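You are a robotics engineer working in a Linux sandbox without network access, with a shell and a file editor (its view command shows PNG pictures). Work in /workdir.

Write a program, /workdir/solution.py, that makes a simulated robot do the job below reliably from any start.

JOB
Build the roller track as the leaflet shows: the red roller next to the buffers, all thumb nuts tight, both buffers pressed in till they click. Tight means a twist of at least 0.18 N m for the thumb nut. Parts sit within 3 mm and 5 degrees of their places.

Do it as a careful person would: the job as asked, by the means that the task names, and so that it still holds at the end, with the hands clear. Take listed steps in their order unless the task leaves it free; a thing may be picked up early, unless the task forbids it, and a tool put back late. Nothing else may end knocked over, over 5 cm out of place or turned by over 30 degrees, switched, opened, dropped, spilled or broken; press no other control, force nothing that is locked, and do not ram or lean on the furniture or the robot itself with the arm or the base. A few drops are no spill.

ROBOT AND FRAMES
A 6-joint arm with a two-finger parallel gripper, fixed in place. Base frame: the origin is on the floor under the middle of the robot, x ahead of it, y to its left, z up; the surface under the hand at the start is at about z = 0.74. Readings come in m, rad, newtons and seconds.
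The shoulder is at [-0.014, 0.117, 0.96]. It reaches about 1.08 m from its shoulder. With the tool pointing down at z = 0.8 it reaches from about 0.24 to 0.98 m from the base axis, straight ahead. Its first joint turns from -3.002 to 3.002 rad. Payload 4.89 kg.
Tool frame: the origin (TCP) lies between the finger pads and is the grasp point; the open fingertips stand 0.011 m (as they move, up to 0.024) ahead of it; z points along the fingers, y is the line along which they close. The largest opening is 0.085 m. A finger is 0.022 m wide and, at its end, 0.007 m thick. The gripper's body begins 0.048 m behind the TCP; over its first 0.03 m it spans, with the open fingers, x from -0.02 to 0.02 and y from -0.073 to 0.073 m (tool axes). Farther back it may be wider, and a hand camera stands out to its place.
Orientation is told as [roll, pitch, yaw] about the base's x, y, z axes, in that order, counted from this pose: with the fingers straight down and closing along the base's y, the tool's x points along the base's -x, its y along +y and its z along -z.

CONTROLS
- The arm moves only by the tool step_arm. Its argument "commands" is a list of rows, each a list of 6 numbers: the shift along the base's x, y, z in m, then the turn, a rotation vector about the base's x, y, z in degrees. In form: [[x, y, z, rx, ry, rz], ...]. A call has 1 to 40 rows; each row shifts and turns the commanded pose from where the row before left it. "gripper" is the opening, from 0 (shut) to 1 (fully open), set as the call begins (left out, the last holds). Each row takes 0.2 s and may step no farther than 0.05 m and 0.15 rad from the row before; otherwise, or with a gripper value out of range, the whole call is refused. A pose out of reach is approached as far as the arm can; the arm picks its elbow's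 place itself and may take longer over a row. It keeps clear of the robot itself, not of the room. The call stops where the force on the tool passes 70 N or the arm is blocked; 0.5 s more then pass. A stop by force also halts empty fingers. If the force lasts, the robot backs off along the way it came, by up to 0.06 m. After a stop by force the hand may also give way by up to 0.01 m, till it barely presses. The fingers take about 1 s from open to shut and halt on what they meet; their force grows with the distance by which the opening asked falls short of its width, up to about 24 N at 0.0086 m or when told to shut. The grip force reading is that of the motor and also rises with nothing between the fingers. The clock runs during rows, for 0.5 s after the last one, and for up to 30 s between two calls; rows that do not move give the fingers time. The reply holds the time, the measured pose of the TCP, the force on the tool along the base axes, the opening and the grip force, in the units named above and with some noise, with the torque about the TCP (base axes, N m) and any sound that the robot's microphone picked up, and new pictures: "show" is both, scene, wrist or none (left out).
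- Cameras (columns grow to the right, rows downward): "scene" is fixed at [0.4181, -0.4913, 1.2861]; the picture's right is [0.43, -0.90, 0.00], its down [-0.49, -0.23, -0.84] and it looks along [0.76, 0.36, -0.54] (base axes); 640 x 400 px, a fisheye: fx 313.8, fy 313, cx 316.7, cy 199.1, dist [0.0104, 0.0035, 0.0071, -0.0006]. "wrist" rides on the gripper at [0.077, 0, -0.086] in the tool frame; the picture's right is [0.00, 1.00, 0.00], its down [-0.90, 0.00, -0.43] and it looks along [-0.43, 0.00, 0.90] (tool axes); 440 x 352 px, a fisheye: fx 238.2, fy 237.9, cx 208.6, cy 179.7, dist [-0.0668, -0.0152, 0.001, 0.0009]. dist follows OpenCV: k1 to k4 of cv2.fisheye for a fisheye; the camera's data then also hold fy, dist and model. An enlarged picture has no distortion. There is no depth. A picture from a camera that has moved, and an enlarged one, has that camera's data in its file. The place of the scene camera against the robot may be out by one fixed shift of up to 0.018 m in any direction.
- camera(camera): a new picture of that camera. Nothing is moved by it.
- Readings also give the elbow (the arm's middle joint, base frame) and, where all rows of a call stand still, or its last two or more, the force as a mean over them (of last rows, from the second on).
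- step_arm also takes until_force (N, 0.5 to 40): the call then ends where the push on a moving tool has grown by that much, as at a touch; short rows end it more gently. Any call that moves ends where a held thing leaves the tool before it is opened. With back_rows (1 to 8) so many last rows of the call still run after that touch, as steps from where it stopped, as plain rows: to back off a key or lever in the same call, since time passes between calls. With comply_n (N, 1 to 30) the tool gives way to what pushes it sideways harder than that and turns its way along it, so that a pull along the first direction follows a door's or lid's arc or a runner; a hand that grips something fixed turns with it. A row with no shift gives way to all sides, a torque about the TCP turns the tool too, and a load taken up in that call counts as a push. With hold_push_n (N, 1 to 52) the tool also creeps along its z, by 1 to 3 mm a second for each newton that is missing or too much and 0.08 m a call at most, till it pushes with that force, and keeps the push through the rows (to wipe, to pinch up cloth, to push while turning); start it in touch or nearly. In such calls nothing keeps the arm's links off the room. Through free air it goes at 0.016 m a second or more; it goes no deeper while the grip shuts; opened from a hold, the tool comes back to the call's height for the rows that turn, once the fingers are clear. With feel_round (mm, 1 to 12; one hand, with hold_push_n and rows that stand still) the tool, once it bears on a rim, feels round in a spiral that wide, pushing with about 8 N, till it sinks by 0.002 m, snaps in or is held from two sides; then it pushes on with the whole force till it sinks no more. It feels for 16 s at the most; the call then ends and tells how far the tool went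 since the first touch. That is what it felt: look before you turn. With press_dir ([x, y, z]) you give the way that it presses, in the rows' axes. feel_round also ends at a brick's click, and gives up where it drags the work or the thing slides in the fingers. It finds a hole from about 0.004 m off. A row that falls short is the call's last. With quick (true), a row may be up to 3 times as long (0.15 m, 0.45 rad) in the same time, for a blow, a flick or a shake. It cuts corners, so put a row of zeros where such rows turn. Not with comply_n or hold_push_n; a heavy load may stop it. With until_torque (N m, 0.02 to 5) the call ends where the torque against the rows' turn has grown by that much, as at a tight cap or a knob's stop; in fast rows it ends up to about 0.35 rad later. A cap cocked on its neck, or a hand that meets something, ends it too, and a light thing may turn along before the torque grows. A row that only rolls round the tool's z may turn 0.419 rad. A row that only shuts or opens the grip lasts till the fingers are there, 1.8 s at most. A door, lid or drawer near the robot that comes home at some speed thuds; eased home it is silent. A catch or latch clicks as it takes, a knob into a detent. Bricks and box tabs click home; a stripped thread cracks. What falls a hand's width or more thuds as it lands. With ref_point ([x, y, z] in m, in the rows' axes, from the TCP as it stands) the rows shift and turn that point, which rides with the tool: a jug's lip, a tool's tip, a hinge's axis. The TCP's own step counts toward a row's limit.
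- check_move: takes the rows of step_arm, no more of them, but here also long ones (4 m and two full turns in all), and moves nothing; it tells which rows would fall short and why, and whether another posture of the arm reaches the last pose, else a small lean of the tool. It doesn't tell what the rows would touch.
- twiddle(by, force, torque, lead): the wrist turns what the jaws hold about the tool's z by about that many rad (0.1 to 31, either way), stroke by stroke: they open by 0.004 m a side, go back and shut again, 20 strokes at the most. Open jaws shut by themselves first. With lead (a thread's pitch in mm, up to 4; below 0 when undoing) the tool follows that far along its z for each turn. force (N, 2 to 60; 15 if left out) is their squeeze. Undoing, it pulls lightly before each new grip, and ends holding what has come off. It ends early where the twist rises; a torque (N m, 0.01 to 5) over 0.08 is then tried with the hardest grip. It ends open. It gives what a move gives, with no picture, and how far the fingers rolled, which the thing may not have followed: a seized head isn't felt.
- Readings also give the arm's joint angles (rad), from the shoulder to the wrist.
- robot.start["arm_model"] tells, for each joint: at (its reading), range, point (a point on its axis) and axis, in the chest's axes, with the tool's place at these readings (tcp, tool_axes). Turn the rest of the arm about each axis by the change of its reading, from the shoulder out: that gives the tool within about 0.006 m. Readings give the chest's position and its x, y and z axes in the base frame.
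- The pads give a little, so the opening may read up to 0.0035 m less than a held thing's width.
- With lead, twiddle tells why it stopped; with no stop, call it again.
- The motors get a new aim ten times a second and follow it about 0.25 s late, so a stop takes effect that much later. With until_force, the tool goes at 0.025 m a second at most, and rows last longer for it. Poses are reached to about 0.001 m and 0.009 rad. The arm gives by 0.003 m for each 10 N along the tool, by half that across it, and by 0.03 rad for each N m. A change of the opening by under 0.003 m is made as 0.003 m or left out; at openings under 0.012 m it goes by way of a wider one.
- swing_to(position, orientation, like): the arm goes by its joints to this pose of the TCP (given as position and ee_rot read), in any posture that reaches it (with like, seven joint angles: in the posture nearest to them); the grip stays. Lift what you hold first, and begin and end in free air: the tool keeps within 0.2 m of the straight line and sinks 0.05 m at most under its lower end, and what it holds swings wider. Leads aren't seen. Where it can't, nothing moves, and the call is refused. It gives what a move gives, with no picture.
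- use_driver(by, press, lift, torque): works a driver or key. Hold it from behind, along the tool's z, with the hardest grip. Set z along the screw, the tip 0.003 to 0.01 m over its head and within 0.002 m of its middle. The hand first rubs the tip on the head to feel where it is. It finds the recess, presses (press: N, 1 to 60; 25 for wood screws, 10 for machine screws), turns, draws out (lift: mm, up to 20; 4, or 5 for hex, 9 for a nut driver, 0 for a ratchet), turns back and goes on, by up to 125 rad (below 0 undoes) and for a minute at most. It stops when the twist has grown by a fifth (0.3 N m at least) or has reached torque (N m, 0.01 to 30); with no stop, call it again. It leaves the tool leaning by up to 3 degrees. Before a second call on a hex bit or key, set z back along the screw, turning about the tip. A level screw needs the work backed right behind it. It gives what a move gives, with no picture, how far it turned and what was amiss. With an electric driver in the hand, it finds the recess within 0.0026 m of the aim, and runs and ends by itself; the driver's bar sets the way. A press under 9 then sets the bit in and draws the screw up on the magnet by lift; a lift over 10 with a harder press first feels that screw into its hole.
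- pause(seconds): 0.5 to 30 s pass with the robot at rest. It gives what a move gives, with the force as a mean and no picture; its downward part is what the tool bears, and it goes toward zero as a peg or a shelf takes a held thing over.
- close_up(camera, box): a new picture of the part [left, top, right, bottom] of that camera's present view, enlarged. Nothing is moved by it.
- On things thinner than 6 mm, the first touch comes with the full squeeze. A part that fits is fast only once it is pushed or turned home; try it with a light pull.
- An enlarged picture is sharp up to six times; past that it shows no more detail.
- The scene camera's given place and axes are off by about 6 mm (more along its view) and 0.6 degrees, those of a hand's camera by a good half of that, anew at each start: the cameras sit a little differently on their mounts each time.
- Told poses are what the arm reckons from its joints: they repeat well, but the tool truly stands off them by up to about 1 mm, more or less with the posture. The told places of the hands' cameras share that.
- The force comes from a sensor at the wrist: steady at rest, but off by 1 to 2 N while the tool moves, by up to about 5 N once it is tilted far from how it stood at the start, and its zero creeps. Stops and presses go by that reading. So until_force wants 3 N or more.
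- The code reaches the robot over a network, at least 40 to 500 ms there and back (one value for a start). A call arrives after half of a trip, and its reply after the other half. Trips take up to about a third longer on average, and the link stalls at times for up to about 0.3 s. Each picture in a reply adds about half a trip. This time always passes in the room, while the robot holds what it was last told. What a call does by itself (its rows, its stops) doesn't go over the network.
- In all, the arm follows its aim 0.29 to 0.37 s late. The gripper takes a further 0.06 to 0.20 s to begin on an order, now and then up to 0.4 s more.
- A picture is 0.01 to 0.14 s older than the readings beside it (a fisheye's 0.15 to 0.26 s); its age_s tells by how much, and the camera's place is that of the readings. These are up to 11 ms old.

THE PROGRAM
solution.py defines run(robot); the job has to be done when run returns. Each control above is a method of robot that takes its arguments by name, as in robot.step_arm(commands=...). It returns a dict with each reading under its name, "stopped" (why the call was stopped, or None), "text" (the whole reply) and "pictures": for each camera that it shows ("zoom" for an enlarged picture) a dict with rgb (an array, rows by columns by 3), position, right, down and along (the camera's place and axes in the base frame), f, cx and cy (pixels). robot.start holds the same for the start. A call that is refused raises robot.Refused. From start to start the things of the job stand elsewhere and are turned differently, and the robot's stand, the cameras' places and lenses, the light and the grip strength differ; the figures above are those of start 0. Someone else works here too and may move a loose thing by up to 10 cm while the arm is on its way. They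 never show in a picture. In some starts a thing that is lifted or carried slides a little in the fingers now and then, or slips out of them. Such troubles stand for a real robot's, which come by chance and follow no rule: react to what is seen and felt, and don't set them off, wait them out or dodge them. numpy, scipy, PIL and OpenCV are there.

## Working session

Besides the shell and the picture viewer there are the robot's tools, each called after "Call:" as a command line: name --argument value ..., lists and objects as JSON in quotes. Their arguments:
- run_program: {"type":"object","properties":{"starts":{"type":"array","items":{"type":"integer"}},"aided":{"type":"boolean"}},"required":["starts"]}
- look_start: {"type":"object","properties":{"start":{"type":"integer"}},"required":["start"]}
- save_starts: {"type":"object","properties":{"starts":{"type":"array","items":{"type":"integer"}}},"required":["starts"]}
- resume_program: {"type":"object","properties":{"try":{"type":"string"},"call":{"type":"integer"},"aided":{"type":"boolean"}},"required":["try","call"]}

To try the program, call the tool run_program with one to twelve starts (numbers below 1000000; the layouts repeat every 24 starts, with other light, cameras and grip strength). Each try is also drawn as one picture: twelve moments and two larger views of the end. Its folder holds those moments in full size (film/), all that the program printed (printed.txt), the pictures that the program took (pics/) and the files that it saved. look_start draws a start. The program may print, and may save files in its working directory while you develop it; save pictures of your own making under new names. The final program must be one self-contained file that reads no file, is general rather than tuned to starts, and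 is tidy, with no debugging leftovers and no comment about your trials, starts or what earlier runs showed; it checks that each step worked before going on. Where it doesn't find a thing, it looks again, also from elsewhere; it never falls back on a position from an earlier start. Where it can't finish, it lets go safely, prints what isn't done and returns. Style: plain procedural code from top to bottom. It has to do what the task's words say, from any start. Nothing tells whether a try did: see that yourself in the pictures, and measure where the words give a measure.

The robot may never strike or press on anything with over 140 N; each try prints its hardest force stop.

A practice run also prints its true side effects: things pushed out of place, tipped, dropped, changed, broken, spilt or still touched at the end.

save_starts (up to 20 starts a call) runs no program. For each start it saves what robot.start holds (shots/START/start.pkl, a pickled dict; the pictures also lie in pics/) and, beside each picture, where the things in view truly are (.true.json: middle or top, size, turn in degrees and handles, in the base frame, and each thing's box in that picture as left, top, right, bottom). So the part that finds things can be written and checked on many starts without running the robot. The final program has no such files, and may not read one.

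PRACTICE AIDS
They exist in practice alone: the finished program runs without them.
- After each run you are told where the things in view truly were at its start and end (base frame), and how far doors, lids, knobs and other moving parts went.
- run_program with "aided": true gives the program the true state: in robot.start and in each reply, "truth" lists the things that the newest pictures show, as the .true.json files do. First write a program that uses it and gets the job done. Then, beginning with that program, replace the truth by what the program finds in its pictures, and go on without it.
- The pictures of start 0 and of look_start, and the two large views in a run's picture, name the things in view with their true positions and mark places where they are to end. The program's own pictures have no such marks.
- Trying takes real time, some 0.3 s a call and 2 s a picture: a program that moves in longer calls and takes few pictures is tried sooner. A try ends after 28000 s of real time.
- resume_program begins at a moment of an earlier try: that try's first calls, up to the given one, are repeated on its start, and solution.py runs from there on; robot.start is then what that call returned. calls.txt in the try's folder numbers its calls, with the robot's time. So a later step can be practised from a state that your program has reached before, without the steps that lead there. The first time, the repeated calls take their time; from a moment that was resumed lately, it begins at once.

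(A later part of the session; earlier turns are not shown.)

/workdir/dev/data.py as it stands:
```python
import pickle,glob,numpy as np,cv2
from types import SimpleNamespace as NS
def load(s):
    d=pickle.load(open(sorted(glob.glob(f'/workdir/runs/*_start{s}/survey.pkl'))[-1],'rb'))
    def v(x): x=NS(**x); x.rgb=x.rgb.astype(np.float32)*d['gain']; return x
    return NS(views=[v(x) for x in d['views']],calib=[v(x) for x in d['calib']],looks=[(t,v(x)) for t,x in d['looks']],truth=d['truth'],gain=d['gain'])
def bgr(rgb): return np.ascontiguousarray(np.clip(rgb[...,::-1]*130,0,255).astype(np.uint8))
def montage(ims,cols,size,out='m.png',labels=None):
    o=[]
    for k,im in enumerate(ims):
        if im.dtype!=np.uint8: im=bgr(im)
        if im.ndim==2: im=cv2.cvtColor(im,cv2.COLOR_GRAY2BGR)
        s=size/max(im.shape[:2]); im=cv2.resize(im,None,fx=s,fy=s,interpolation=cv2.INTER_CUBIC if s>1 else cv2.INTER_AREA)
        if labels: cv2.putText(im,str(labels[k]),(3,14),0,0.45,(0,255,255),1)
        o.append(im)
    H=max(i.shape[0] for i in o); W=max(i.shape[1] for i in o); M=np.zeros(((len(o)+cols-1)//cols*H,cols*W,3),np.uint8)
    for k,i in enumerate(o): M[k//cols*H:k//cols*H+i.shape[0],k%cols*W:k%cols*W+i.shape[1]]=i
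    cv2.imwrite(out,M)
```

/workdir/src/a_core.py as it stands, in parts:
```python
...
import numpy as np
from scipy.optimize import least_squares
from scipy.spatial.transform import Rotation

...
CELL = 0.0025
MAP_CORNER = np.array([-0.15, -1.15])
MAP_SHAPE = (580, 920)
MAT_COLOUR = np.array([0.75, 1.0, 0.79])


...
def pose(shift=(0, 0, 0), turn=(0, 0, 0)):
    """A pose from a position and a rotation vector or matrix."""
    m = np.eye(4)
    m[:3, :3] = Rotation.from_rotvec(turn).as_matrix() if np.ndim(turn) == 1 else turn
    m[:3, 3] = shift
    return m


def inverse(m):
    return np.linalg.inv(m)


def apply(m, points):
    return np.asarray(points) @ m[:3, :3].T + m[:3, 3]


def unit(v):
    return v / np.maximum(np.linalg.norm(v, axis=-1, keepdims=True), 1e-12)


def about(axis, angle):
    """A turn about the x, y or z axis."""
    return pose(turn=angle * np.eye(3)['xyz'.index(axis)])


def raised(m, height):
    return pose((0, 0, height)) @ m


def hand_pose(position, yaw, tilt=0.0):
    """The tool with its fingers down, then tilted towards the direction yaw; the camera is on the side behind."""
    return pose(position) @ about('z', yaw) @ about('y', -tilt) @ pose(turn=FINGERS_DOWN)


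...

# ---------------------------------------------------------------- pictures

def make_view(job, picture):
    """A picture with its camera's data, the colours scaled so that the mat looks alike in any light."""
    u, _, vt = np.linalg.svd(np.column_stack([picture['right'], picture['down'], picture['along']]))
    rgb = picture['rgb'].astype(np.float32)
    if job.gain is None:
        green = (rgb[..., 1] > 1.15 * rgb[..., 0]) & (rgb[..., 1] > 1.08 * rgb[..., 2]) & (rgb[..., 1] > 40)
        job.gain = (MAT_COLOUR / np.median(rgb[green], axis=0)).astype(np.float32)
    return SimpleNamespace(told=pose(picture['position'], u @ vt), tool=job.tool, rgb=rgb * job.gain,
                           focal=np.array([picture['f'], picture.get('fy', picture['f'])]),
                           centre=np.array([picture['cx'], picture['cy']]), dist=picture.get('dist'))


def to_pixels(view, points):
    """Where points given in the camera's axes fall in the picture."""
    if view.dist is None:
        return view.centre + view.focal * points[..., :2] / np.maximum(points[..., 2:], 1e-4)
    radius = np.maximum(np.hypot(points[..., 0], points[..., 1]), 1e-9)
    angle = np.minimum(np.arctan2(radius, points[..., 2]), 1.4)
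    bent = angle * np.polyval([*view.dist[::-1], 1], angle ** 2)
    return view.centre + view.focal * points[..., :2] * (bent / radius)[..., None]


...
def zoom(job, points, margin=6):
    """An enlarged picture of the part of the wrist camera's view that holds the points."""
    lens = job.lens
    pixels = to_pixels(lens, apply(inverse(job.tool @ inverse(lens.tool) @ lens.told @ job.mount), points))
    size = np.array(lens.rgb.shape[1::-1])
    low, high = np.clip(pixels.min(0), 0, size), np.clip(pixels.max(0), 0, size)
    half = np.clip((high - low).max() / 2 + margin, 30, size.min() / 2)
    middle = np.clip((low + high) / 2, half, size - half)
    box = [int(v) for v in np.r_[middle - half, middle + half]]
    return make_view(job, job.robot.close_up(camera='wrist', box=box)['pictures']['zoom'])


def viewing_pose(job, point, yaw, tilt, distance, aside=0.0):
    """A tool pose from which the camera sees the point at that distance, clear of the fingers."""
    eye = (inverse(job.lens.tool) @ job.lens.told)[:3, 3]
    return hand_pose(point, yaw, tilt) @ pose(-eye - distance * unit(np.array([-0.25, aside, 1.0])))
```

View /workdir/m.png

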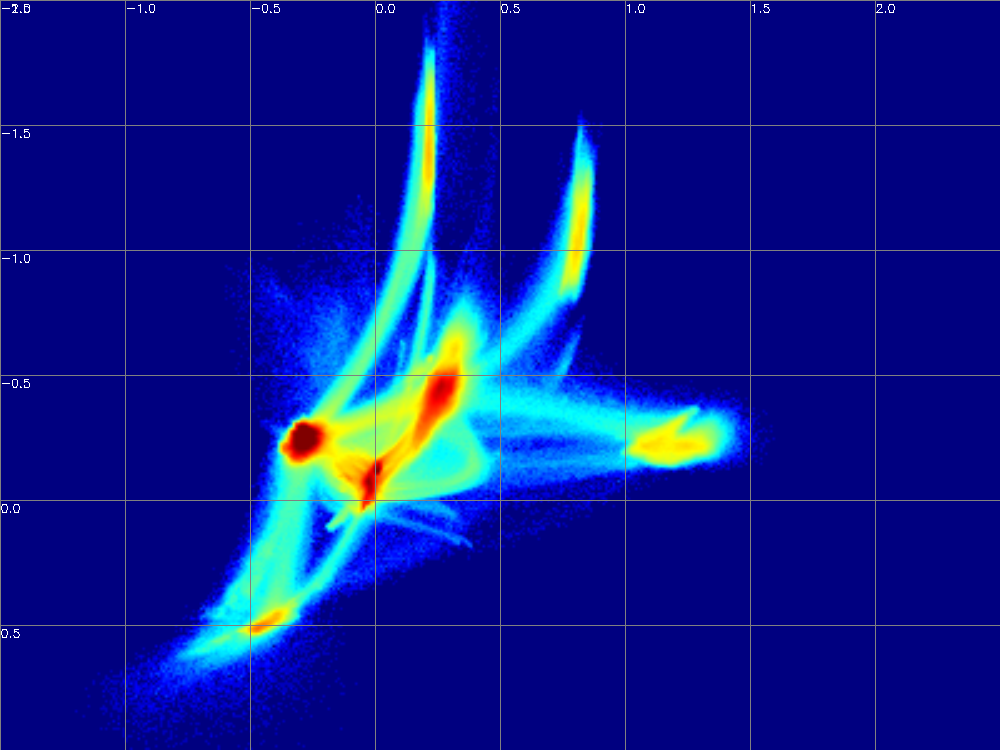

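```bash
cd /workdir && python - <<'E'
s=open('src/a_core.py').read()
i=s.index('# ---------------------------------------------------------------- pictures')
head=s[:i].replace("from scipy.optimize import least_squares\n","")
head=head.replace('''MAT_COLOUR = np.array([0.75, 1.0, 0.79])
''','''
# Colours as ranges of log(red / green), log(blue / green) and brightness, where the mat's brightness is 1.
MAT_COLOUR = np.array([0.75, 1.0, 0.79])
COLOURS = {
    'mat': [(-0.42, -0.19), (-0.38, -0.13), (0.42, 9)],
    'grey': [(-0.15, 0.12), (-0.25, 0.14), (0.55, 9)],
    'black': [(-0.19, 0.15), (-0.9, 0.3), (-1, 0.55)],
    'wood': [(0.12, 0.5), (-0.8, -0.22), (0.15, 9)],
    'yellow': [(-0.05, 0.4), (-9, -0.72), (0.45, 9)],
    'orange': [(0.45, 1.05), (-9, -0.58), (0.35, 9)],
    'red': [(0.65, 9), (-0.52, 0.05), (0.3, 9)],
    'blue': [(-9, -0.15), (0.12, 9), (0.2, 9)],
}
''')
open('src/a_core.py','w').write(head)
E
cat > src/b_shapes.py <<'E'
# ---------------------------------------------------------------- shapes

def box(low, high):
    return np.array([[x, y, z] for x in (low[0], high[0]) for y in (low[1], high[1]) for z in (low[2], high[2])])


def lathe(axis, profile, centre=(0, 0, 0), sides=48):
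    """The corners of a round body about the x or z axis, from (place along the axis, radius) pairs."""
    angles = np.arange(sides) * 2 * np.pi / sides
    rings = [np.c_[np.full(sides, at), radius * np.cos(angles), radius * np.sin(angles)] for at, radius in profile]
    return np.roll(np.vstack(rings), -'xyz'.index(axis) // 2, axis=1) + centre


def hole_rim(centre, radius):
    """The edge of a hole in a top face: points, the face's normals, and the ways into the dark."""
    ring = lathe('z', [(0, 1.0)], sides=36)
    return np.stack([centre + radius * ring, np.tile([0, 0, 1.0], (36, 1)), -ring])


def cap_rim(x):
    """The edge between a roller's tube and its black end cap, in the same form."""
    ring = lathe('x', [(0, 1.0)], sides=96)
    return np.stack([[x, 0, 0] + 0.015 * ring, ring, np.tile([np.sign(x), 0, 0], (96, 1))])


def patch(length, width, border=0.008):
    """What a part looks like from above, as (x0, x1, y0, y1, weight) boxes: its colour inside and not around."""
    x, y = length / 2, width / 2
    return [(-x, x, -y, y, 1.0), (-x, x, y + 0.003, y + border, -0.35), (-x, x, -y - border, -y - 0.003, -0.35),
            (x + 0.003, x + border, -y, y, -0.15), (-x - border, -x - 0.003, -y, y, -0.15)]


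def roller(name, colour):
    pieces = [(colour, lathe('x', [(-0.063, 0.015), (0.063, 0.015)])),
              (None, lathe('x', [(0.0625, 0.015), (0.067, 0.015)])),
              (None, lathe('x', [(-0.0625, 0.015), (-0.067, 0.015)])),
              (None, lathe('x', [(-0.083, 0.003), (0.083, 0.003)], sides=8))]
    return SimpleNamespace(name=name, colour=colour, pieces=pieces, rims=[cap_rim(0.063), cap_rim(-0.063)],
                           pattern=patch(0.126, 0.028), headings=36, height=0.024, width=0.03)


# Each part has its origin in its middle and x along its length; height is where its colour is looked for.
STEEL_ROLLER = roller('steel roller', 'grey')
RED_ROLLER = roller('red roller', 'red')
RAIL = SimpleNamespace(name='guide rail', colour='yellow', pattern=patch(0.3, 0.018), headings=120, height=0.008,
                       width=0.018, pieces=[('yellow', box((-0.15, -0.009, -0.008), (0.15, 0.009, 0.008)))],
                       rims=[hole_rim((x, 0, 0.008), 0.0036) for x in (-0.1, 0.1)])
NUT = SimpleNamespace(name='thumb nut', colour='black', pattern=patch(0.024, 0.024, 0.011), headings=2, height=0.008,
                      width=0.026, pieces=[('black', lathe('z', [(-0.008, 0.0126), (0.008, 0.0126)]))],
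                      rims=[hole_rim((0, 0, 0.008), 0.0033)])
BUFFER = SimpleNamespace(name='buffer', colour='orange', pattern=patch(0.044, 0.019), headings=18, height=0.01,
                         width=0.02, rims=[],
                         pieces=[('orange', lathe('x', [(-0.0225, 0.008), (-0.0145, 0.01), (0.0225, 0.01)])),
                                 ('grey', lathe('x', [(0.0225, 0.003), (0.0335, 0.003), (0.0345, 0.002)]))])

# The frame and the leaflet have their origins on the bench. The frame's x points to the buffers.
SLOT_X, SLOT_Z = (-0.125, -0.075, -0.025, 0.025, 0.075, 0.125), 0.036
STUD_X, STUD_Y, STUD_TOP, RAIL_Z = 0.1, 0.081, 0.07, 0.052
SOCKET_X, SOCKET_Y, SOCKET_Z = 0.1625, 0.036, 0.024
FRAME = SimpleNamespace(name='frame', colour='blue', headings=90, height=0.028, rims=[],
                        pieces=[('blue', box((-0.175, 0.072, 0.004), (0.175, 0.09, 0.044))),
                                ('blue', box((-0.175, -0.09, 0.004), (0.175, -0.072, 0.044))),
                                ('blue', box((0.15, -0.072, 0.004), (0.175, 0.072, 0.024))),
                                ('blue', box((-0.175, -0.072, 0.004), (-0.15, 0.072, 0.024)))],
                        pattern=[(-0.175, 0.175, 0.072, 0.09, 0.25), (-0.175, 0.175, -0.09, -0.072, 0.25),
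                                 (0.15, 0.175, -0.09, 0.09, 0.25), (-0.175, -0.15, -0.09, 0.09, 0.25),
                                 (-0.13, 0.13, -0.05, 0.05, -1.0)])
LEAFLET = SimpleNamespace(name='leaflet', colour='mat', headings=180, height=0.0,
                          pieces=[(None, box((-0.21, -0.097 * (1 - t), 0), (0.21, 0.097 * (1 - t), 0.265 * (t + 0.05))))
                                  for t in np.arange(0, 1, 0.05)],
                          pattern=[(-0.21, 0.21, -0.11, -0.099, 0.5), (-0.21, 0.21, -0.095, -0.084, -0.5),
                                   (-0.21, 0.21, -0.08, 0.05, -1.0), (0.215, 0.235, -0.097, -0.07, 0.25),
                                   (-0.235, -0.215, -0.097, -0.07, 0.25), (0.19, 0.21, -0.097, -0.07, -0.25),
                                   (-0.21, -0.19, -0.097, -0.07, -0.25)])


def finger_tip(opening):
    """How far the fingertips stand ahead of the TCP."""
    return np.sqrt(0.0571 ** 2 - (opening / 2 - 0.0058) ** 2) - 0.0327


def hand_pieces(opening):
    """The hand as clouds of points in the tool's axes, each with the room that it wants around it."""
    tip, half = finger_tip(opening), opening / 2
    sections = [(0.011, half, half + 0.0065, tip), (0.011, half, half + 0.0065, tip - 0.038),
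                (0.007, half, half + 0.012, tip - 0.005), (0.008, half, half + 0.02, tip - 0.03),
                (0.014, half, half + 0.02, tip - 0.03), (0.018, half - 0.003, half + 0.031, tip - 0.045),
                (0.018, half - 0.003, half + 0.031, tip - 0.045), (0.021, 0.0, 0.062 + 0.13 * opening, -0.068)]
    pieces = []
    for first, second, margin in zip(sections[::2], sections[1::2], (0.004, 0.004, 0.008, 0.012)):
        cloud = np.array([[x, y, z] for thick, inner, outer, z in np.linspace(first, second, 5)
                          for x in (-thick, 0, thick) for y in np.linspace(inner, outer, 3)])
        pieces += [(cloud, margin), (cloud * [1, -1, 1], margin)]
    pieces.append((np.vstack([box((-0.021, -y, -0.078), (0.021, y, -0.05)) for y in (0.0, 0.02, 0.04)]), 0.012))
    pieces.append((lathe('z', [(z, 0.042) for z in np.arange(-0.08, -0.2, -0.025)], sides=16), 0.02))
    pieces.append((np.vstack([box((x, -0.02, -0.122), (x + 0.035, 0.02, -0.083)) for x in (0.04, 0.075)]), 0.02))
    return pieces


E
cat > src/c_vision.py <<'E'
# ---------------------------------------------------------------- pictures

def make_view(job, picture):
    """A picture with its camera's data, the colours scaled so that the mat looks alike in any light."""
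    u, _, vt = np.linalg.svd(np.column_stack([picture['right'], picture['down'], picture['along']]))
    rgb = cv2.GaussianBlur(picture['rgb'].astype(np.float32), (0, 0), 0.6)
    if job.gain is None:
        green = (rgb[..., 1] > 1.15 * rgb[..., 0]) & (rgb[..., 1] > 1.08 * rgb[..., 2]) & (rgb[..., 1] > 40)
        job.gain = (MAT_COLOUR / np.median(rgb[green], axis=0)).astype(np.float32)
    return SimpleNamespace(told=pose(picture['position'], u @ vt), tool=job.tool, opening=job.width, rgb=rgb * job.gain,
                           focal=np.array([picture['f'], picture.get('fy', picture['f'])]),
                           centre=np.array([picture['cx'], picture['cy']]), dist=picture.get('dist'))


def to_pixels(view, points):
    """Where points given in the camera's axes fall in the picture."""
    if view.dist is None:
        return view.centre + view.focal * points[..., :2] / np.maximum(points[..., 2:], 1e-3)
    radius = np.maximum(np.hypot(points[..., 0], points[..., 1]), 1e-9)
    angle = np.minimum(np.arctan2(radius, points[..., 2]), 1.4)
    bent = angle * np.polyval([*view.dist[::-1], 1], angle ** 2)
    return view.centre + view.focal * points[..., :2] * (bent / radius)[..., None]


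def project(job, view, points):
    return to_pixels(view, apply(inverse(view.told @ job.mount), points))


def sample(image, pixels):
    """The image at a two-dimensional array of places; zero outside."""
    return cv2.remap(image, pixels.astype(np.float32), None, cv2.INTER_LINEAR)


def has_colour(rgb, colour):
    """How well pixels match one of COLOURS, from 0 to 1."""
    logs = np.log(rgb + 0.02)
    features = logs[..., 0] - logs[..., 1], logs[..., 2] - logs[..., 1], rgb.max(-1)
    inside = [np.minimum(value - low, high - value) for value, (low, high) in zip(features, COLOURS[colour])]
    return np.clip(0.5 + np.min(inside, axis=0) / 0.06, 0, 1)


def clear_pixels(job, view):
    """1 where the picture shows the room, 0 where the hand or the lens's rim is in the way."""
    clear = np.ones(view.rgb.shape[:2], np.float32)
    for cloud, _ in hand_pieces(view.opening)[:-2]:
        hull = cv2.convexHull(np.rint(project(job, view, apply(view.tool, cloud))).astype(np.int32))
        cv2.fillConvexPoly(clear, hull, 0)
        cv2.polylines(clear, [hull], True, 0, int(0.025 * view.focal[0]))
    if view.dist is not None:
        rows, columns = np.indices(clear.shape)
        clear[np.hypot(columns - view.centre[0], rows - view.centre[1]) > 0.92 * view.focal[0]] = 0
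    return clear


def snap(job):
    return make_view(job, job.robot.camera(camera='wrist')['pictures']['wrist'])


def zoom(job, points):
    """An enlarged picture of the part of the wrist camera's view that holds the points."""
    lens = job.lens
    pixels = project(job, lens, apply(lens.tool @ inverse(job.tool), points))
    size = np.array(lens.rgb.shape[1::-1])
    low, high = np.clip(pixels.min(0), 0, size), np.clip(pixels.max(0), 0, size)
    half = np.clip(0.55 * (high - low).max() + 12, 36, size.min() / 2)
    middle = np.clip((low + high) / 2, half, size - half)
    area = [int(value) for value in np.r_[middle - half, middle + half]]
    return make_view(job, job.robot.close_up(camera='wrist', box=area)['pictures']['zoom'])


def viewing_pose(job, point, yaw, tilt, distance, aside=0.0):
    """A tool pose from which the camera sees the point at that distance, clear of the fingers."""
    eye = (inverse(job.lens.tool) @ job.lens.told)[:3, 3]
    return hand_pose(point, yaw, tilt) @ pose(-eye - distance * unit(np.array([-0.2, aside, 1.0])))


# ---------------------------------------------------------------- finding things

def map_points(z):
    i, j = np.indices(MAP_SHAPE)
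    return np.dstack([MAP_CORNER[0] + CELL * i, MAP_CORNER[1] + CELL * j, np.full(MAP_SHAPE, z)])


def to_cells(points):
    return np.clip(np.rint((points[..., :2] - MAP_CORNER) / CELL).astype(int), 0, np.array(MAP_SHAPE) - 1)


def mosaic(job, views, colour, points):
    """How much of a colour the views show at the points, steep views counting most."""
    total, weights = np.zeros((2, *points.shape[:2]), np.float32)
    for view in views:
        pixels = project(job, view, points)
        steepness = unit(view.told[:3, 3] - points)[..., 2]
        weight = sample(clear_pixels(job, view), pixels) * steepness ** 8
        total += weight * sample(has_colour(view.rgb, colour), pixels)
        weights += weight
    return total / (weights + 0.002)


def search(job, kind, views, near=None, within=0.0, least=0.3):
    """Where the kind's pattern shows on the bench, as (score, pose) pairs, best first."""
    points = map_points(job.table + kind.height)
    size = int(np.hypot(*np.abs(kind.pattern).max(0)[[1, 3]]) / CELL) + 6
    if near is not None:
        low, high = to_cells(near + np.array([[-1], [1]]) * (within + size * CELL))
        points = points[low[0]:high[0] + 1, low[1]:high[1] + 1]
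    colours = mosaic(job, views, kind.colour, points)
    i, j = (np.indices((2 * size + 1,) * 2) - size) * CELL
    best, headings = np.full((2, *colours.shape), -1.0)
    for yaw in np.arange(kind.headings) * (2 if kind is LEAFLET else 1) * np.pi / kind.headings:
        x, y = i * np.cos(yaw) + j * np.sin(yaw), j * np.cos(yaw) - i * np.sin(yaw)
        kernel = 0
        for x0, x1, y0, y1, weight in kind.pattern:
            inside = np.clip(0.5 + np.minimum(np.minimum(x - x0, x1 - x), np.minimum(y - y0, y1 - y)) / CELL, 0, 1)
            kernel = kernel + weight * inside / inside.sum()
        score = cv2.filter2D(colours, -1, kernel, borderType=cv2.BORDER_CONSTANT)
        headings[score > best] = yaw
        best = np.maximum(best, score)
    if near is not None:
        best[np.linalg.norm(points[..., :2] - near[:2], axis=-1) > within] = -1
    else:
        best[~job.bench] = -1
    found = []
    x0, x1, y0, y1, _ = kind.pattern[0]
    while best.max() > least and len(found) < 12:
        cell = np.unravel_index(best.argmax(), best.shape)
        place = pose(points[cell]) @ about('z', headings[cell])
        found.append((best[cell], place))
        local = np.abs(apply(inverse(place), points))
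        best[(local[..., 0] < 1.6 * x1) & (local[..., 1] < 1.6 * abs(y1))] = -1
    return found


def outline(kind, eye, step):
    """The edges of a part as seen from eye: points, outward normals square to the line of sight, and colours."""
    ahead = unit(unit(corners(kind) - eye).mean(0))
    across = unit(np.cross(ahead, [0.3, 0.5, 0.1]))
    cones, edges = [], []
    for colour, piece in kind.pieces:
        seen = (piece - eye) @ np.c_[across, np.cross(ahead, across), ahead]
        flat = (seen[:, :2] / np.maximum(seen[:, 2:], 1e-3)).astype(np.float32)
        first = piece[cv2.convexHull(flat, returnPoints=False)[:, 0]]
        last = np.roll(first, -1, axis=0)
        normals = unit(np.cross(first - eye, last - eye))
        normals *= -np.sign(normals @ (piece.mean(0) - eye))[:, None]
        cones.append(normals)
        run = np.r_[0, np.cumsum(np.linalg.norm(unit(last - eye) - unit(first - eye), axis=1))]
        stops = np.arange(step / 2, run[-1], step)
        side = np.searchsorted(run, stops) - 1
        share = ((stops - run[side]) / np.diff(run)[side])[:, None]
        edges.append((first[side] + share * (last - first)[side], normals[side], colour))
    shown = []
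    for own, (points, normals, colour) in zip(cones, edges):
        if colour is not None:
            free = np.ones(len(points), bool)
            for cone in cones:
                free &= cone is own or (unit(points - eye) @ cone.T).max(1) > step / 2
            shown.append((points[free], normals[free], colour))
    for points, faces, ways in kind.rims:
        normals = unit(np.cross(np.cross(faces, ways), points - eye))
        normals *= np.sign((normals * ways).sum(1))[:, None]
        facing = (unit(eye - points) * faces).sum(1) > 0.35
        shown.append((points[facing], normals[facing], 'rim'))
    return shown


def corners(kind):
    return np.vstack([piece for _, piece in kind.pieces])


def measure_edges(job, kind, place, view, clear, reach):
    """Looks along the normals of the outline for the real edges.

    Returns rows of point, normal, distance to the edge (NaN where there is none) and the size of a pixel there.
    """
    to_camera = inverse(view.told @ job.mount) @ place
    eye = inverse(to_camera)[:3, 3]
    rows = [np.zeros((0, 8))]
    for points, normals, colour in outline(kind, eye, 3 / view.focal[0]):
        if len(points):
            pixels = to_pixels(view, apply(to_camera, points))
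            keep = (sample(clear, pixels[None])[0] > 0.99) & (np.minimum(pixels, clear.shape[::-1] - pixels) > 7).all(1)
            points, normals = points[keep], normals[keep]
        if not len(points):
            continue
        pixel = np.linalg.norm(points - eye, axis=1) / view.focal[0]
        count = int(max(2 * reach / np.median(pixel), 4))
        offsets = 0.5 * pixel[:, None] * np.arange(-count - 6, count + 7)
        line = sample(view.rgb, to_pixels(view, apply(to_camera, points[:, None] + offsets[..., None] * normals[:, None])))
        inner, outer = line[:, :-12], line[:, 12:]
        if colour == 'rim':
            gate = np.clip((0.8 - outer.max(-1) / (inner.max(-1) + 0.01)) / 0.2, 0, 1) * (outer.max(-1) > 0.005)
        elif colour == 'blue':
            gate = has_colour(inner, colour) * has_colour(outer / (outer.max(-1, keepdims=True) + 0.01), 'mat')
        else:
            gate = has_colour(inner, colour) * (1 - has_colour(outer, colour)) * (outer.max(-1) > 0.005)
        change = np.linalg.norm(line[:, 7:-5] - line[:, 5:-7], axis=2)
        strength = np.sqrt(change) * gate * (1 - 0.3 * np.linspace(-1, 1, 2 * count + 1) ** 2)
        each = np.arange(len(points))
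        peak = np.clip(strength.argmax(1), 2, 2 * count - 2)
        peak += np.stack([change[each, peak + k] for k in (-1, 0, 1)]).argmax(0) - 1
        before, at, after = (change[each, peak + k] for k in (-1, 0, 1))
        fine = np.clip(0.5 * (before - after) / np.minimum(before - 2 * at + after, -1e-6), -1, 1)
        distance = np.where(strength.max(1) > 0.08, 0.5 * pixel * (peak + fine - count), np.nan)
        rows.append(np.c_[points, normals, distance, pixel])
    return np.vstack(rows)


def as_vector(m):
    return np.r_[m[:3, 3], Rotation.from_matrix(m[:3, :3]).as_rotvec()]


def fit(job, kind, guess, views, freedom, reach=0.008, calibrate=False):
    """Fits a part's outline to the views. freedom says how far it may lie off guess, along and about its own axes.

    With calibrate, the camera's place on the hand is fitted too. Returns the pose and the share of the outline found.
    """
    place = guess
    masks = [clear_pixels(job, view) for view in views]
    trust = 1 / np.maximum(np.r_[freedom, np.repeat([0.01, 0.02], 3) * calibrate], 1e-8) ** 2
    for reach in np.geomspace(reach, 0.001, 7):
        edges = [measure_edges(job, kind, place, view, clear, reach) for view, clear in zip(views, masks)]
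        slopes, gaps, weights = [], [], []
        for view, rows in zip(views, edges):
            rows = rows[~np.isnan(rows[:, 6])]
            points, normals = rows[:, :3], rows[:, 3:6]
            to_camera = inverse(view.told @ job.mount) @ place
            facing = normals @ to_camera[:3, :3].T
            slopes.append(np.c_[normals, np.cross(points, normals), -facing, -np.cross(apply(to_camera, points), facing)])
            gaps.append(rows[:, 6])
            weights.append(20 / (len(rows) + 20) / (0.0001 + 0.25 * rows[:, 7]) ** 2)
        slopes, gaps, weights = np.vstack(slopes), np.concatenate(gaps), np.concatenate(weights)
        gone = np.r_[as_vector(inverse(guess) @ place), as_vector(job.mount) * calibrate]
        step = np.zeros(12)
        for tolerance in (1.0, 0.5, 0.3, 0.3):
            weighted = slopes.T * weights / (1 + ((gaps - slopes @ step) / (tolerance * reach)) ** 2)
            step = np.linalg.solve(weighted @ slopes + np.diag(trust), weighted @ gaps - trust * gone)
        place = place @ pose(step[:3], step[3:6])
        if calibrate:
            job.mount = job.mount @ pose(step[6:9], step[9:])
    shares = [(np.abs(rows[:, 6]) < 0.0005 + 0.5 * rows[:, 7]).sum() / (len(rows) + 5) for rows in edges]
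    return place, min(shares)


E
cat > dev/lib.py <<'E'
import sys,glob; sys.path.insert(0,'/workdir/dev')
from data import *
exec(''.join(open(f).read() for f in sorted(glob.glob('/workdir/src/*.py'))))
np.set_printoptions(precision=2,suppress=True,linewidth=220)
def loadjob(s):
    D=load(s)
    for v in D.views+D.calib+[v for t,v in D.looks]: v.opening=0.085; v.rgb=cv2.GaussianBlur(v.rgb,(0,0),0.6)
    job=NS(mount=np.eye(4),table=0.74,shoulder=np.array([0.06,0,0.96]),lens=D.views[0],gain=D.gain,bench=np.ones(MAP_SHAPE,bool))
    return job,D
def draw(job,kind,place,view,reach=0.0015,scale=2):
    im=cv2.resize(bgr(view.rgb),None,fx=scale,fy=scale,interpolation=cv2.INTER_CUBIC); clear=clear_pixels(job,view)
    for c in cv2.findContours(cv2.resize((clear<0.5).astype(np.uint8),None,fx=scale,fy=scale),cv2.RETR_LIST,cv2.CHAIN_APPROX_NONE)[0]: cv2.polylines(im,[c],True,(255,0,255))
    rows=measure_edges(job,kind,place,view,clear,reach)
    if len(rows):
      for r,u in zip(rows,project(job,view,apply(place,rows[:,:3]))):
        cv2.circle(im,tuple(np.rint((u+.5)*scale-.5).astype(int).tolist()),1,(255,0,0) if np.isnan(r[6]) else (0,255,255) if abs(r[6])<0.0005+.5*r[7] else (0,0,255),-1)
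    return im
def vec(m): v=as_vector(m); return np.r_[v[:3]*1e3,np.degrees(v[3:])]
E
cat > /tmp/t1.py <<'E'
exec(open('/workdir/dev/lib.py').read())
import time
M={}; ims=[]
for s in range(24,36):
    job,D=loadjob(s); t0=time.time()
    c=search(job,FRAME,D.views); t1=time.time()
    g=raised(c[0][1],-FRAME.height)
    p,q=fit(job,FRAME,g,D.calib,[0.02,0.02,0.003,0,0,0.1],0.012,True); p,q=fit(job,FRAME,p,D.calib,[0.02,0.02,0.003,0,0,0.1],0.003,True)
    t=[t for t in D.truth if 'frame' in t['name']][0]
    print(s,[round(a,2) for a,b in c[:2]],round(q,2),'err',(p[:3,3]-np.r_[t['centre'][:2],0.74])*1e3,round((vec(p)[5]-t['yaw']+90)%180-90,2),'mount',vec(job.mount),round(t1-t0,1),round(time.time()-t1,1))
    print('     ',np.array([vec(inverse(p)@fit(job,FRAME,p,[v],[0.02,0.02,0,0,0,0.1],0.003)[0])[[0,1,5]] for v in D.calib]).ravel())
    M[s]=(job.mount,p)
    if s==25: ims=[draw(job,FRAME,p,v) for v in D.calib[:4]]
pickle.dump(M,open('/workdir/dev/mounts.pkl','wb')); montage(ims,2,800)
E
python /tmp/t1.py
```

```text
24 [np.float64(0.96), np.float64(0.31)] 0.76 err [-0.17  0.07 -0.55] 0.09 mount [-0.3   2.48 -1.19 -0.4  -0.12  0.21] 5.0 0.3
      [-0.5  -0.2  -0.04  0.43  0.09 -0.05  0.22  0.03  0.05 -0.34 -0.02 -0.04  0.19  0.19  0.05]
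25 [np.float64(0.95), np.float64(0.31)] 0.84 err [-0.14 -0.53  0.11] -0.35 mount [-0.76  1.42 -6.17 -0.15  0.13  0.03] 3.5 0.3
      [-0.12 -0.12 -0.07 -0.13  0.05  0.05  0.11  0.04 -0.01  0.1  -0.07  0.01 -0.17  0.15 -0.05]
26 [np.float64(0.97), np.float64(0.31)] 0.74 err [-0.12 -0.57 -0.81] 0.22 mount [-1.09 -1.55  4.02 -0.04  0.17  0.05] 3.6 0.3
      [-0.46 -0.12  0.02  0.39  0.16 -0.01 -0.11  0.    0.04 -0.18 -0.15 -0.08  0.24  0.27  0.04]
27 [np.float64(0.96), np.float64(0.31)] 0.87 err [0.41 1.2  0.58] -0.45 mount [ 3.49 -1.59 -2.51  0.19  0.19  0.22] 3.5 0.4
      [-0.03 -0.12 -0.02  0.22 -0.   -0.   -0.1   0.04  0.05  0.01  0.01 -0.07 -0.06  0.1   0.03]
28 [np.float64(0.96), np.float64(0.31)] 0.62 err [ 0.32  0.94 -0.29] 0.2 mount [-3.07 -0.81 -6.01  0.37  0.04 -0.14] 3.4 0.3
      [ 0.14 -0.03  0.03 -0.04  0.17  0.01  0.1  -0.02 -0.01 -0.19 -0.12  0.07  0.05  0.01 -0.02]
29 [np.float64(0.97), np.float64(0.31)] 0.7 err [ 1.63  2.05 -0.43] 0.63 mount [ 2.48 -0.74  6.63 -0.2   0.36 -0.07] 3.6 0.3
      [-0.03 -0.04  0.02 -0.11  0.31 -0.14  0.49 -0.37  0.04 -0.36 -0.01  0.06  0.19  0.05 -0.04]
30 [np.float64(0.95), np.float64(0.3)] 0.8 err [1.13 0.16 0.35] -0.17 mount [ 2.46  2.42 -3.94  0.06  0.07  0.01] 3.6 0.3
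      [ 0.07  0.05 -0.02 -0.2  -0.01 -0.01  0.21 -0.02  0.06 -0.02  0.08 -0.05 -0.   -0.09  0.08]
31 [np.float64(0.97), np.float64(0.31)] 0.82 err [-1.31  0.7  -0.05] -0.08 mount [ 0.96 -1.19 -0.03 -0.2  -0.24  0.03] 3.5 0.3
      [-0.38  0.04  0.01  0.23 -0.01 -0.08 -0.19 -0.11 -0.05 -0.3   0.19  0.09 -0.08 -0.06  0.01]
32 [np.float64(0.97), np.float64(0.32)] 0.79 err [-0.24 -0.6  -0.48] -0.26 mount [ 2.38 -0.58  3.17  0.11  0.02  0.19] 3.3 0.3
      [-0.   -0.02  0.04  0.01 -0.06 -0.03 -0.04  0.08  0.02  0.23 -0.01  0.01 -0.14  0.09 -0.03]
33 [np.float64(0.97), np.float64(0.31)] 0.84 err [-1.69 -1.59  0.37] -0.13 mount [ 1.6   0.26  2.55 -0.41 -0.19 -0.19] 3.6 0.3
      [ 0.05 -0.    0.04  0.23  0.19 -0.13 -0.04 -0.32  0.08 -0.15  0.14  0.02 -0.14 -0.1  -0.06]
34 [np.float64(0.98), np.float64(0.31)] 0.83 err [ 1.12 -0.3  -0.79] 0.24 mount [ 1.44 -1.48  1.53 -0.09  0.01 -0.05] 3.5 0.3
      [-0.09 -0.23 -0.06  0.4   0.1   0.02  0.34 -0.    0.06 -0.17  0.15 -0.1  -0.18 -0.03  0.04]
35 [np.float64(0.97), np.float64(0.31)] 0.84 err [ 1.04 -1.11 -0.02] -0.24 mount [ 1.43  0.44  1.76 -0.33 -0.15  0.47] 3.4 0.3
      [-0.15  0.03  0.01 -0.14 -0.22 -0.04  0.1   0.06 -0.03  0.23 -0.03  0.03  0.09  0.06 -0.02]
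```

View /workdir/m.png

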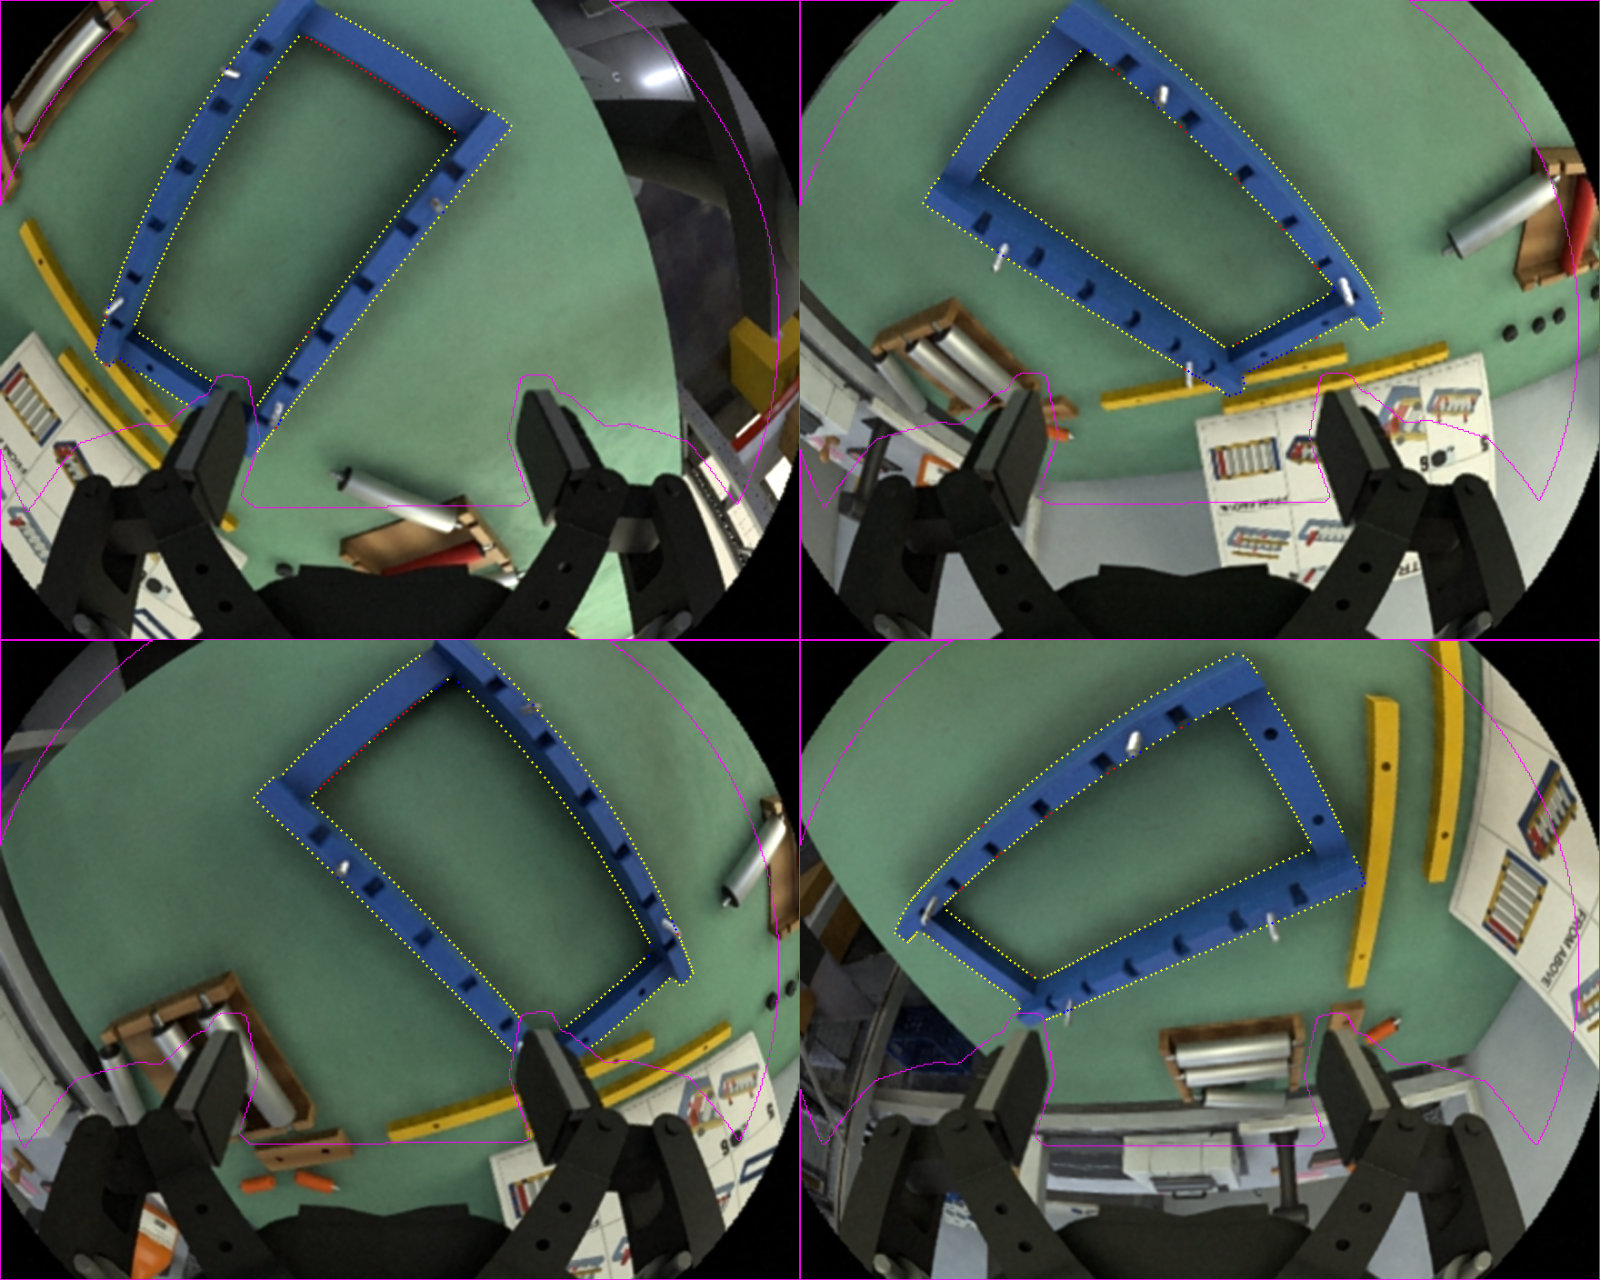

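```bash
cd /workdir && cat > /tmp/t2.py <<'E'
exec(open('/workdir/dev/lib.py').read())
import time
M=pickle.load(open('/workdir/dev/mounts.pkl','rb'))
K={'steel roller':STEEL_ROLLER,'red roller':RED_ROLLER,'guide rail':RAIL,'thumb nut':NUT,'rubber buffer':BUFFER}
for s in range(24,36):
    job,D=loadjob(s); job.mount=M[s][0]
    P=map_points(0.74); mat=cv2.erode((mosaic(job,D.views,'mat',P)>0.7).astype(np.uint8),np.ones((9,9)))
    b=np.zeros(MAP_SHAPE,np.uint8); cv2.fillConvexPoly(b,cv2.convexHull(cv2.findNonZero(mat)),1); job.bench=cv2.dilate(b,np.ones((21,21)))>0
    o=f'{s} '
    for n,k in K.items():
        c=search(job,k,D.views); T=[t for t in D.truth if t['name']==n]; o+=n[:5]+':'; hit=set()
        for sc,p in c:
            d=[np.linalg.norm(p[:2,3]-t['centre'][:2]) for t in T]; i=int(np.argmin(d))
            if d[i]<0.025: o+=' %.2f/%.0f'%(sc,d[i]*1e3); hit.add(i)
            else: o+=' [%.2f@%.2f,%.2f]'%(sc,*p[:2,3])
        if len(hit)<len(T): o+=' MISS%s'%[T[i]['centre'] for i in range(len(T)) if i not in hit]
        o+=' | '
    c=search(job,LEAFLET,D.views); o+='leaf '+' '.join('%.2f@%.3f,%.3f,%.0f'%(sc,*p[:2,3],vec(p)[5]) for sc,p in c[:2])
    print(o,[ (t['centre'],t['yaw']) for t in D.truth if 'leaf' in t['name']])
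E
python /tmp/t2.py
```

```text
24 steel: 0.74/0 0.69/2 0.68/3 0.64/5 0.64/7 [0.45@0.84,0.06] [0.45@0.85,-0.24] [0.43@0.24,0.97] [0.42@0.25,1.08] [0.42@0.23,-0.24] [0.41@0.24,0.29] [0.40@0.73,1.09] | red r: 0.72/2 | guide: 0.90/1 0.87/1 | thumb: [0.67@0.73,-0.69] [0.66@0.54,-0.69] [0.65@1.02,-0.69] [0.65@0.48,-0.69] [0.65@0.69,-0.69] 0.65/1 [0.65@0.45,-0.68] [0.65@0.79,-0.68] [0.65@0.50,-0.69] [0.65@0.41,-0.69] [0.65@0.33,-0.68] [0.64@0.81,-0.68] MISS[[0.923, 0.233, 0.748], [0.782, 0.228, 0.748], [0.716, 0.277, 0.748]] | rubbe: 0.84/6 0.75/6 [0.44@0.84,1.05] | leaf 0.88@0.932,-0.087,-88 0.45@0.938,0.755,-90 [([0.934, -0.086, 0.873], -89.0)]
25 steel: 0.83/3 0.75/3 0.75/4 0.73/3 0.71/3 [0.44@0.90,0.07] [0.41@0.29,0.97] [0.41@0.90,-0.24] [0.41@0.29,1.08] [0.37@0.90,-0.04] [0.37@0.81,0.53] [0.36@0.94,0.12] | red r: 0.84/1 | guide: 0.79/1 0.74/2 | thumb: 0.74/1 0.71/0 [0.71@0.75,-0.69] 0.70/0 0.70/1 [0.64@0.56,-0.69] [0.64@0.50,-0.69] [0.64@0.48,-0.69] [0.64@0.55,-0.69] [0.63@0.52,-0.69] [0.63@0.58,-0.69] [0.62@1.07,-0.68] | rubbe: 0.88/8 0.85/4 | leaf 0.88@0.993,-0.085,-90 0.41@0.980,0.758,-86 [([0.993, -0.085, 0.873], -90.0)]
26 steel: 0.75/1 0.72/2 0.69/5 0.69/5 0.68/7 [0.54@0.28,-0.02] [0.43@0.90,-0.02] [0.41@0.29,1.08] [0.41@0.95,0.03] [0.40@0.29,0.95] [0.40@0.79,0.37] [0.39@0.88,-0.31] | red r: 0.73/2 | guide: 0.83/1 0.81/1 | thumb: [0.68@0.83,-0.73] [0.67@0.87,-0.73] [0.66@0.53,-0.73] [0.65@0.67,-0.74] [0.65@0.59,-0.73] [0.65@0.38,-0.73] [0.65@0.65,-0.74] [0.65@0.51,-0.73] [0.65@0.61,-0.74] [0.65@0.42,-0.73] [0.65@0.49,-0.73] [0.65@0.46,-0.73] MISS[[0.824, 0.067, 0.748], [0.87, 0.121, 0.748], [0.935, 0.159, 0.748], [0.969, 0.284, 0.748]] | rubbe: 0.78/7 0.78/5 | leaf 0.83@0.983,-0.172,-94 0.41@0.983,0.705,-88 [([0.982, -0.171, 0.873], -93.0)]
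27 steel: 0.70/2 0.67/1 0.67/11 0.67/15 0.64/7 [0.42@0.69,0.58] [0.41@1.29,0.27] [0.41@-0.00,1.14] [0.41@0.28,0.98] [0.39@0.69,0.64] [0.39@0.33,0.78] [0.39@0.90,0.36] | red r: 0.73/1 | guide: 0.80/2 0.75/2 | thumb: 0.65/3 0.62/3 [0.60@-0.14,0.54] 0.60/4 [0.59@0.32,0.09] 0.59/4 [0.58@1.29,0.18] [0.56@1.01,-0.11] [0.54@1.04,-0.08] [0.53@0.96,-0.15] [0.51@0.83,-0.28] [0.50@1.06,-0.05] | rubbe: 0.87/6 0.62/17 0.33/20 [0.31@0.27,0.94] | leaf 0.88@0.865,0.528,-46 0.39@0.315,1.080,44 [([0.863, 0.527, 0.873], -45.0)]
28 steel: 0.79/1 0.70/6 0.70/2 0.69/3 0.61/7 [0.44@0.40,0.90] [0.41@1.00,0.13] [0.39@1.00,-0.17] [0.39@0.90,0.64] [0.36@0.39,0.38] [0.35@0.88,0.46] [0.35@0.92,0.47] | red r: 0.71/6 | guide: 0.80/0 0.67/1 | thumb: [0.69@0.74,-0.64] [0.69@0.72,-0.64] [0.69@0.50,-0.63] [0.68@0.65,-0.63] 0.67/3 [0.67@0.78,-0.64] 0.66/2 [0.66@0.62,-0.63] [0.66@0.58,-0.63] [0.66@1.02,-0.63] [0.66@0.83,-0.63] [0.66@0.56,-0.63] MISS[[0.881, 0.268, 0.748], [1.032, 0.321, 0.748]] | rubbe: 0.88/5 0.86/7 [0.32@1.01,0.65] | leaf 0.89@1.095,-0.020,-90 0.39@1.085,0.690,0 [([1.094, -0.021, 0.873], -90.0)]
29 steel: 0.76/1 0.70/4 0.69/3 0.69/13 0.68/8 [0.45@0.84,-0.26] [0.45@0.86,0.05] [0.44@0.24,0.97] [0.43@0.24,1.08] [0.41@0.23,-0.24] [0.40@0.88,-0.32] [0.40@0.24,0.30] | red r: 0.75/5 | guide: 0.83/3 0.82/4 | thumb: [0.70@1.02,-0.68] [0.68@0.23,-0.04] [0.68@0.77,-0.68] [0.68@0.27,-0.68] [0.68@0.59,-0.68] [0.67@0.69,-0.68] [0.67@0.34,-0.68] [0.67@0.48,-0.68] [0.66@0.51,-0.68] [0.66@0.87,-0.68] [0.66@0.55,-0.68] [0.66@0.73,-0.68] MISS[[0.755, 0.158, 0.748], [0.821, 0.161, 0.748], [0.795, 0.282, 0.748], [0.585, 0.376, 0.748]] | rubbe: 0.85/2 0.82/5 | leaf 0.80@0.940,-0.112,-94 0.44@0.940,0.760,-90 [([0.937, -0.116, 0.873], -93.0)]
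30 steel: 0.75/0 0.74/11 0.69/6 0.67/8 0.66/5 [0.49@0.29,-0.07] [0.46@0.91,0.03] [0.41@0.29,0.96] [0.41@0.90,-0.27] [0.41@0.29,1.08] [0.39@0.90,0.55] [0.39@0.79,0.37] | red r: 0.75/1 | guide: 0.86/2 0.76/2 | thumb: [0.67@0.62,-0.74] [0.66@0.71,-0.74] 0.66/3 [0.65@0.56,-0.74] [0.65@0.75,-0.74] 0.65/2 [0.65@0.59,-0.74] [0.65@0.53,-0.74] [0.64@0.49,-0.74] [0.64@0.46,-0.74] [0.64@0.37,-0.74] [0.63@0.40,-0.73] MISS[[0.762, 0.174, 0.748], [0.989, 0.145, 0.748]] | rubbe: 0.84/8 0.82/7 | leaf 0.86@0.995,-0.122,-92 0.42@0.985,0.708,-88 [([0.994, -0.122, 0.873], -91.0)]
31 steel: 0.77/1 0.70/3 0.69/3 0.66/2 0.65/7 [0.44@0.91,0.07] [0.42@0.29,0.95] [0.41@0.29,1.08] [0.40@0.78,0.37] [0.39@0.90,-0.23] [0.37@0.90,-0.04] [0.37@0.95,-0.29] | red r: 0.77/1 | guide: 0.83/1 0.80/2 | thumb: 0.67/1 [0.67@0.28,-0.09] 0.66/2 0.64/2 [0.62@0.50,-0.73] [0.62@0.87,-0.73] [0.62@0.48,-0.73] [0.62@0.83,-0.73] [0.61@0.37,-0.73] [0.61@0.34,-0.73] [0.61@0.55,-0.74] [0.61@0.52,-0.73] MISS[[0.669, 0.298, 0.748]] | rubbe: 0.84/4 0.84/7 [0.33@0.90,1.14] | leaf 0.89@0.997,-0.085,-90 0.41@0.985,0.708,-88 [([0.998, -0.083, 0.873], -90.0)]
32 steel: 0.75/2 0.70/3 0.64/6 0.64/2 0.63/2 [0.44@0.94,0.08] [0.41@0.35,0.87] [0.39@0.33,0.63] [0.39@0.83,0.53] [0.39@0.35,-0.72] [0.38@0.93,-0.22] [0.38@0.34,0.18] | red r: 0.73/4 | guide: 0.84/1 0.69/1 | thumb: [0.69@0.63,-0.74] 0.68/2 [0.66@0.41,-0.73] [0.64@0.76,-0.74] [0.64@0.61,-0.74] 0.63/3 [0.63@0.80,-0.74] [0.62@0.73,-0.74] [0.62@0.57,-0.74] [0.62@0.53,-0.73] [0.62@0.55,-0.74] 0.61/3 MISS[[0.63, 0.316, 0.748]] | rubbe: 0.88/6 0.84/6 [0.37@0.92,1.03] | leaf 0.85@1.033,-0.075,-90 0.40@1.038,0.708,-88 [([1.03, -0.074, 0.873], -91.0)]
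33 steel: 0.78/3 0.66/3 0.64/4 0.61/22 0.58/5 [0.43@0.89,0.11] [0.41@0.29,0.97] [0.40@0.29,1.08] [0.39@0.90,-0.20] [0.39@0.28,-0.17] [0.39@0.78,0.42] [0.38@0.89,0.00] | red r: 0.74/0 | guide: 0.80/1 0.76/1 0.34/18 | thumb: [0.67@1.07,-0.69] [0.67@0.33,-0.69] [0.66@0.77,-0.69] [0.66@0.43,-0.69] [0.65@0.57,-0.69] [0.65@0.53,-0.69] [0.65@0.60,-0.69] [0.65@0.41,-0.69] [0.65@0.35,-0.69] [0.65@0.80,-0.69] [0.65@0.86,-0.69] [0.65@0.51,-0.69] MISS[[0.732, 0.052, 0.748], [0.782, 0.236, 0.748], [0.925, 0.207, 0.748], [0.845, 0.296, 0.748]] | rubbe: 0.83/4 0.82/4 [0.36@0.90,1.05] | leaf 0.88@0.985,-0.042,-88 0.37@0.983,0.638,0 [([0.987, -0.041, 0.873], -88.0)]
34 steel: 0.80/1 0.72/2 0.68/1 0.67/13 0.64/6 [0.43@0.35,0.90] [0.42@0.85,0.64] [0.42@0.95,0.12] [0.42@0.94,-0.17] [0.38@0.33,0.67] [0.37@0.83,0.49] [0.35@0.95,0.01] | red r: 0.70/2 | guide: 0.81/2 0.69/1 | thumb: [0.66@0.45,-0.63] [0.66@0.79,-0.64] [0.66@0.57,-0.64] [0.66@0.82,-0.64] [0.65@0.49,-0.63] [0.65@0.47,-0.63] [0.64@0.52,-0.64] [0.64@0.86,-0.64] [0.64@0.55,-0.64] [0.63@1.09,-0.64] 0.63/3 [0.63@0.88,-0.64] MISS[[0.873, 0.06, 0.748], [0.98, 0.242, 0.748], [0.877, 0.158, 0.748]] | rubbe: 0.87/6 0.84/7 [0.36@0.92,0.64] | leaf 0.67@1.045,-0.027,-90 0.40@1.038,0.688,-2 [([1.042, -0.026, 0.873], -91.0)]
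35 steel: 0.82/3 0.78/2 0.74/1 0.72/5 0.71/6 [0.43@0.64,0.62] [0.43@1.29,0.26] [0.42@0.27,0.88] [0.40@0.29,0.98] [0.39@0.85,0.41] [0.39@0.01,1.13] [0.39@1.26,0.28] | red r: 0.84/4 | guide: 0.85/2 0.79/2 | thumb: [0.75@0.18,0.23] 0.72/2 0.67/2 0.62/3 [0.58@-0.14,0.54] 0.58/2 [0.56@0.14,0.27] [0.52@1.29,0.18] [0.51@0.59,-0.18] [0.50@1.00,-0.12] [0.50@0.82,-0.29] [0.50@0.71,-0.31] | rubbe: 0.85/2 0.82/7 | leaf 0.84@0.805,0.580,-44 0.39@0.318,1.078,44 [([0.804, 0.581, 0.873], -44.0)]
```

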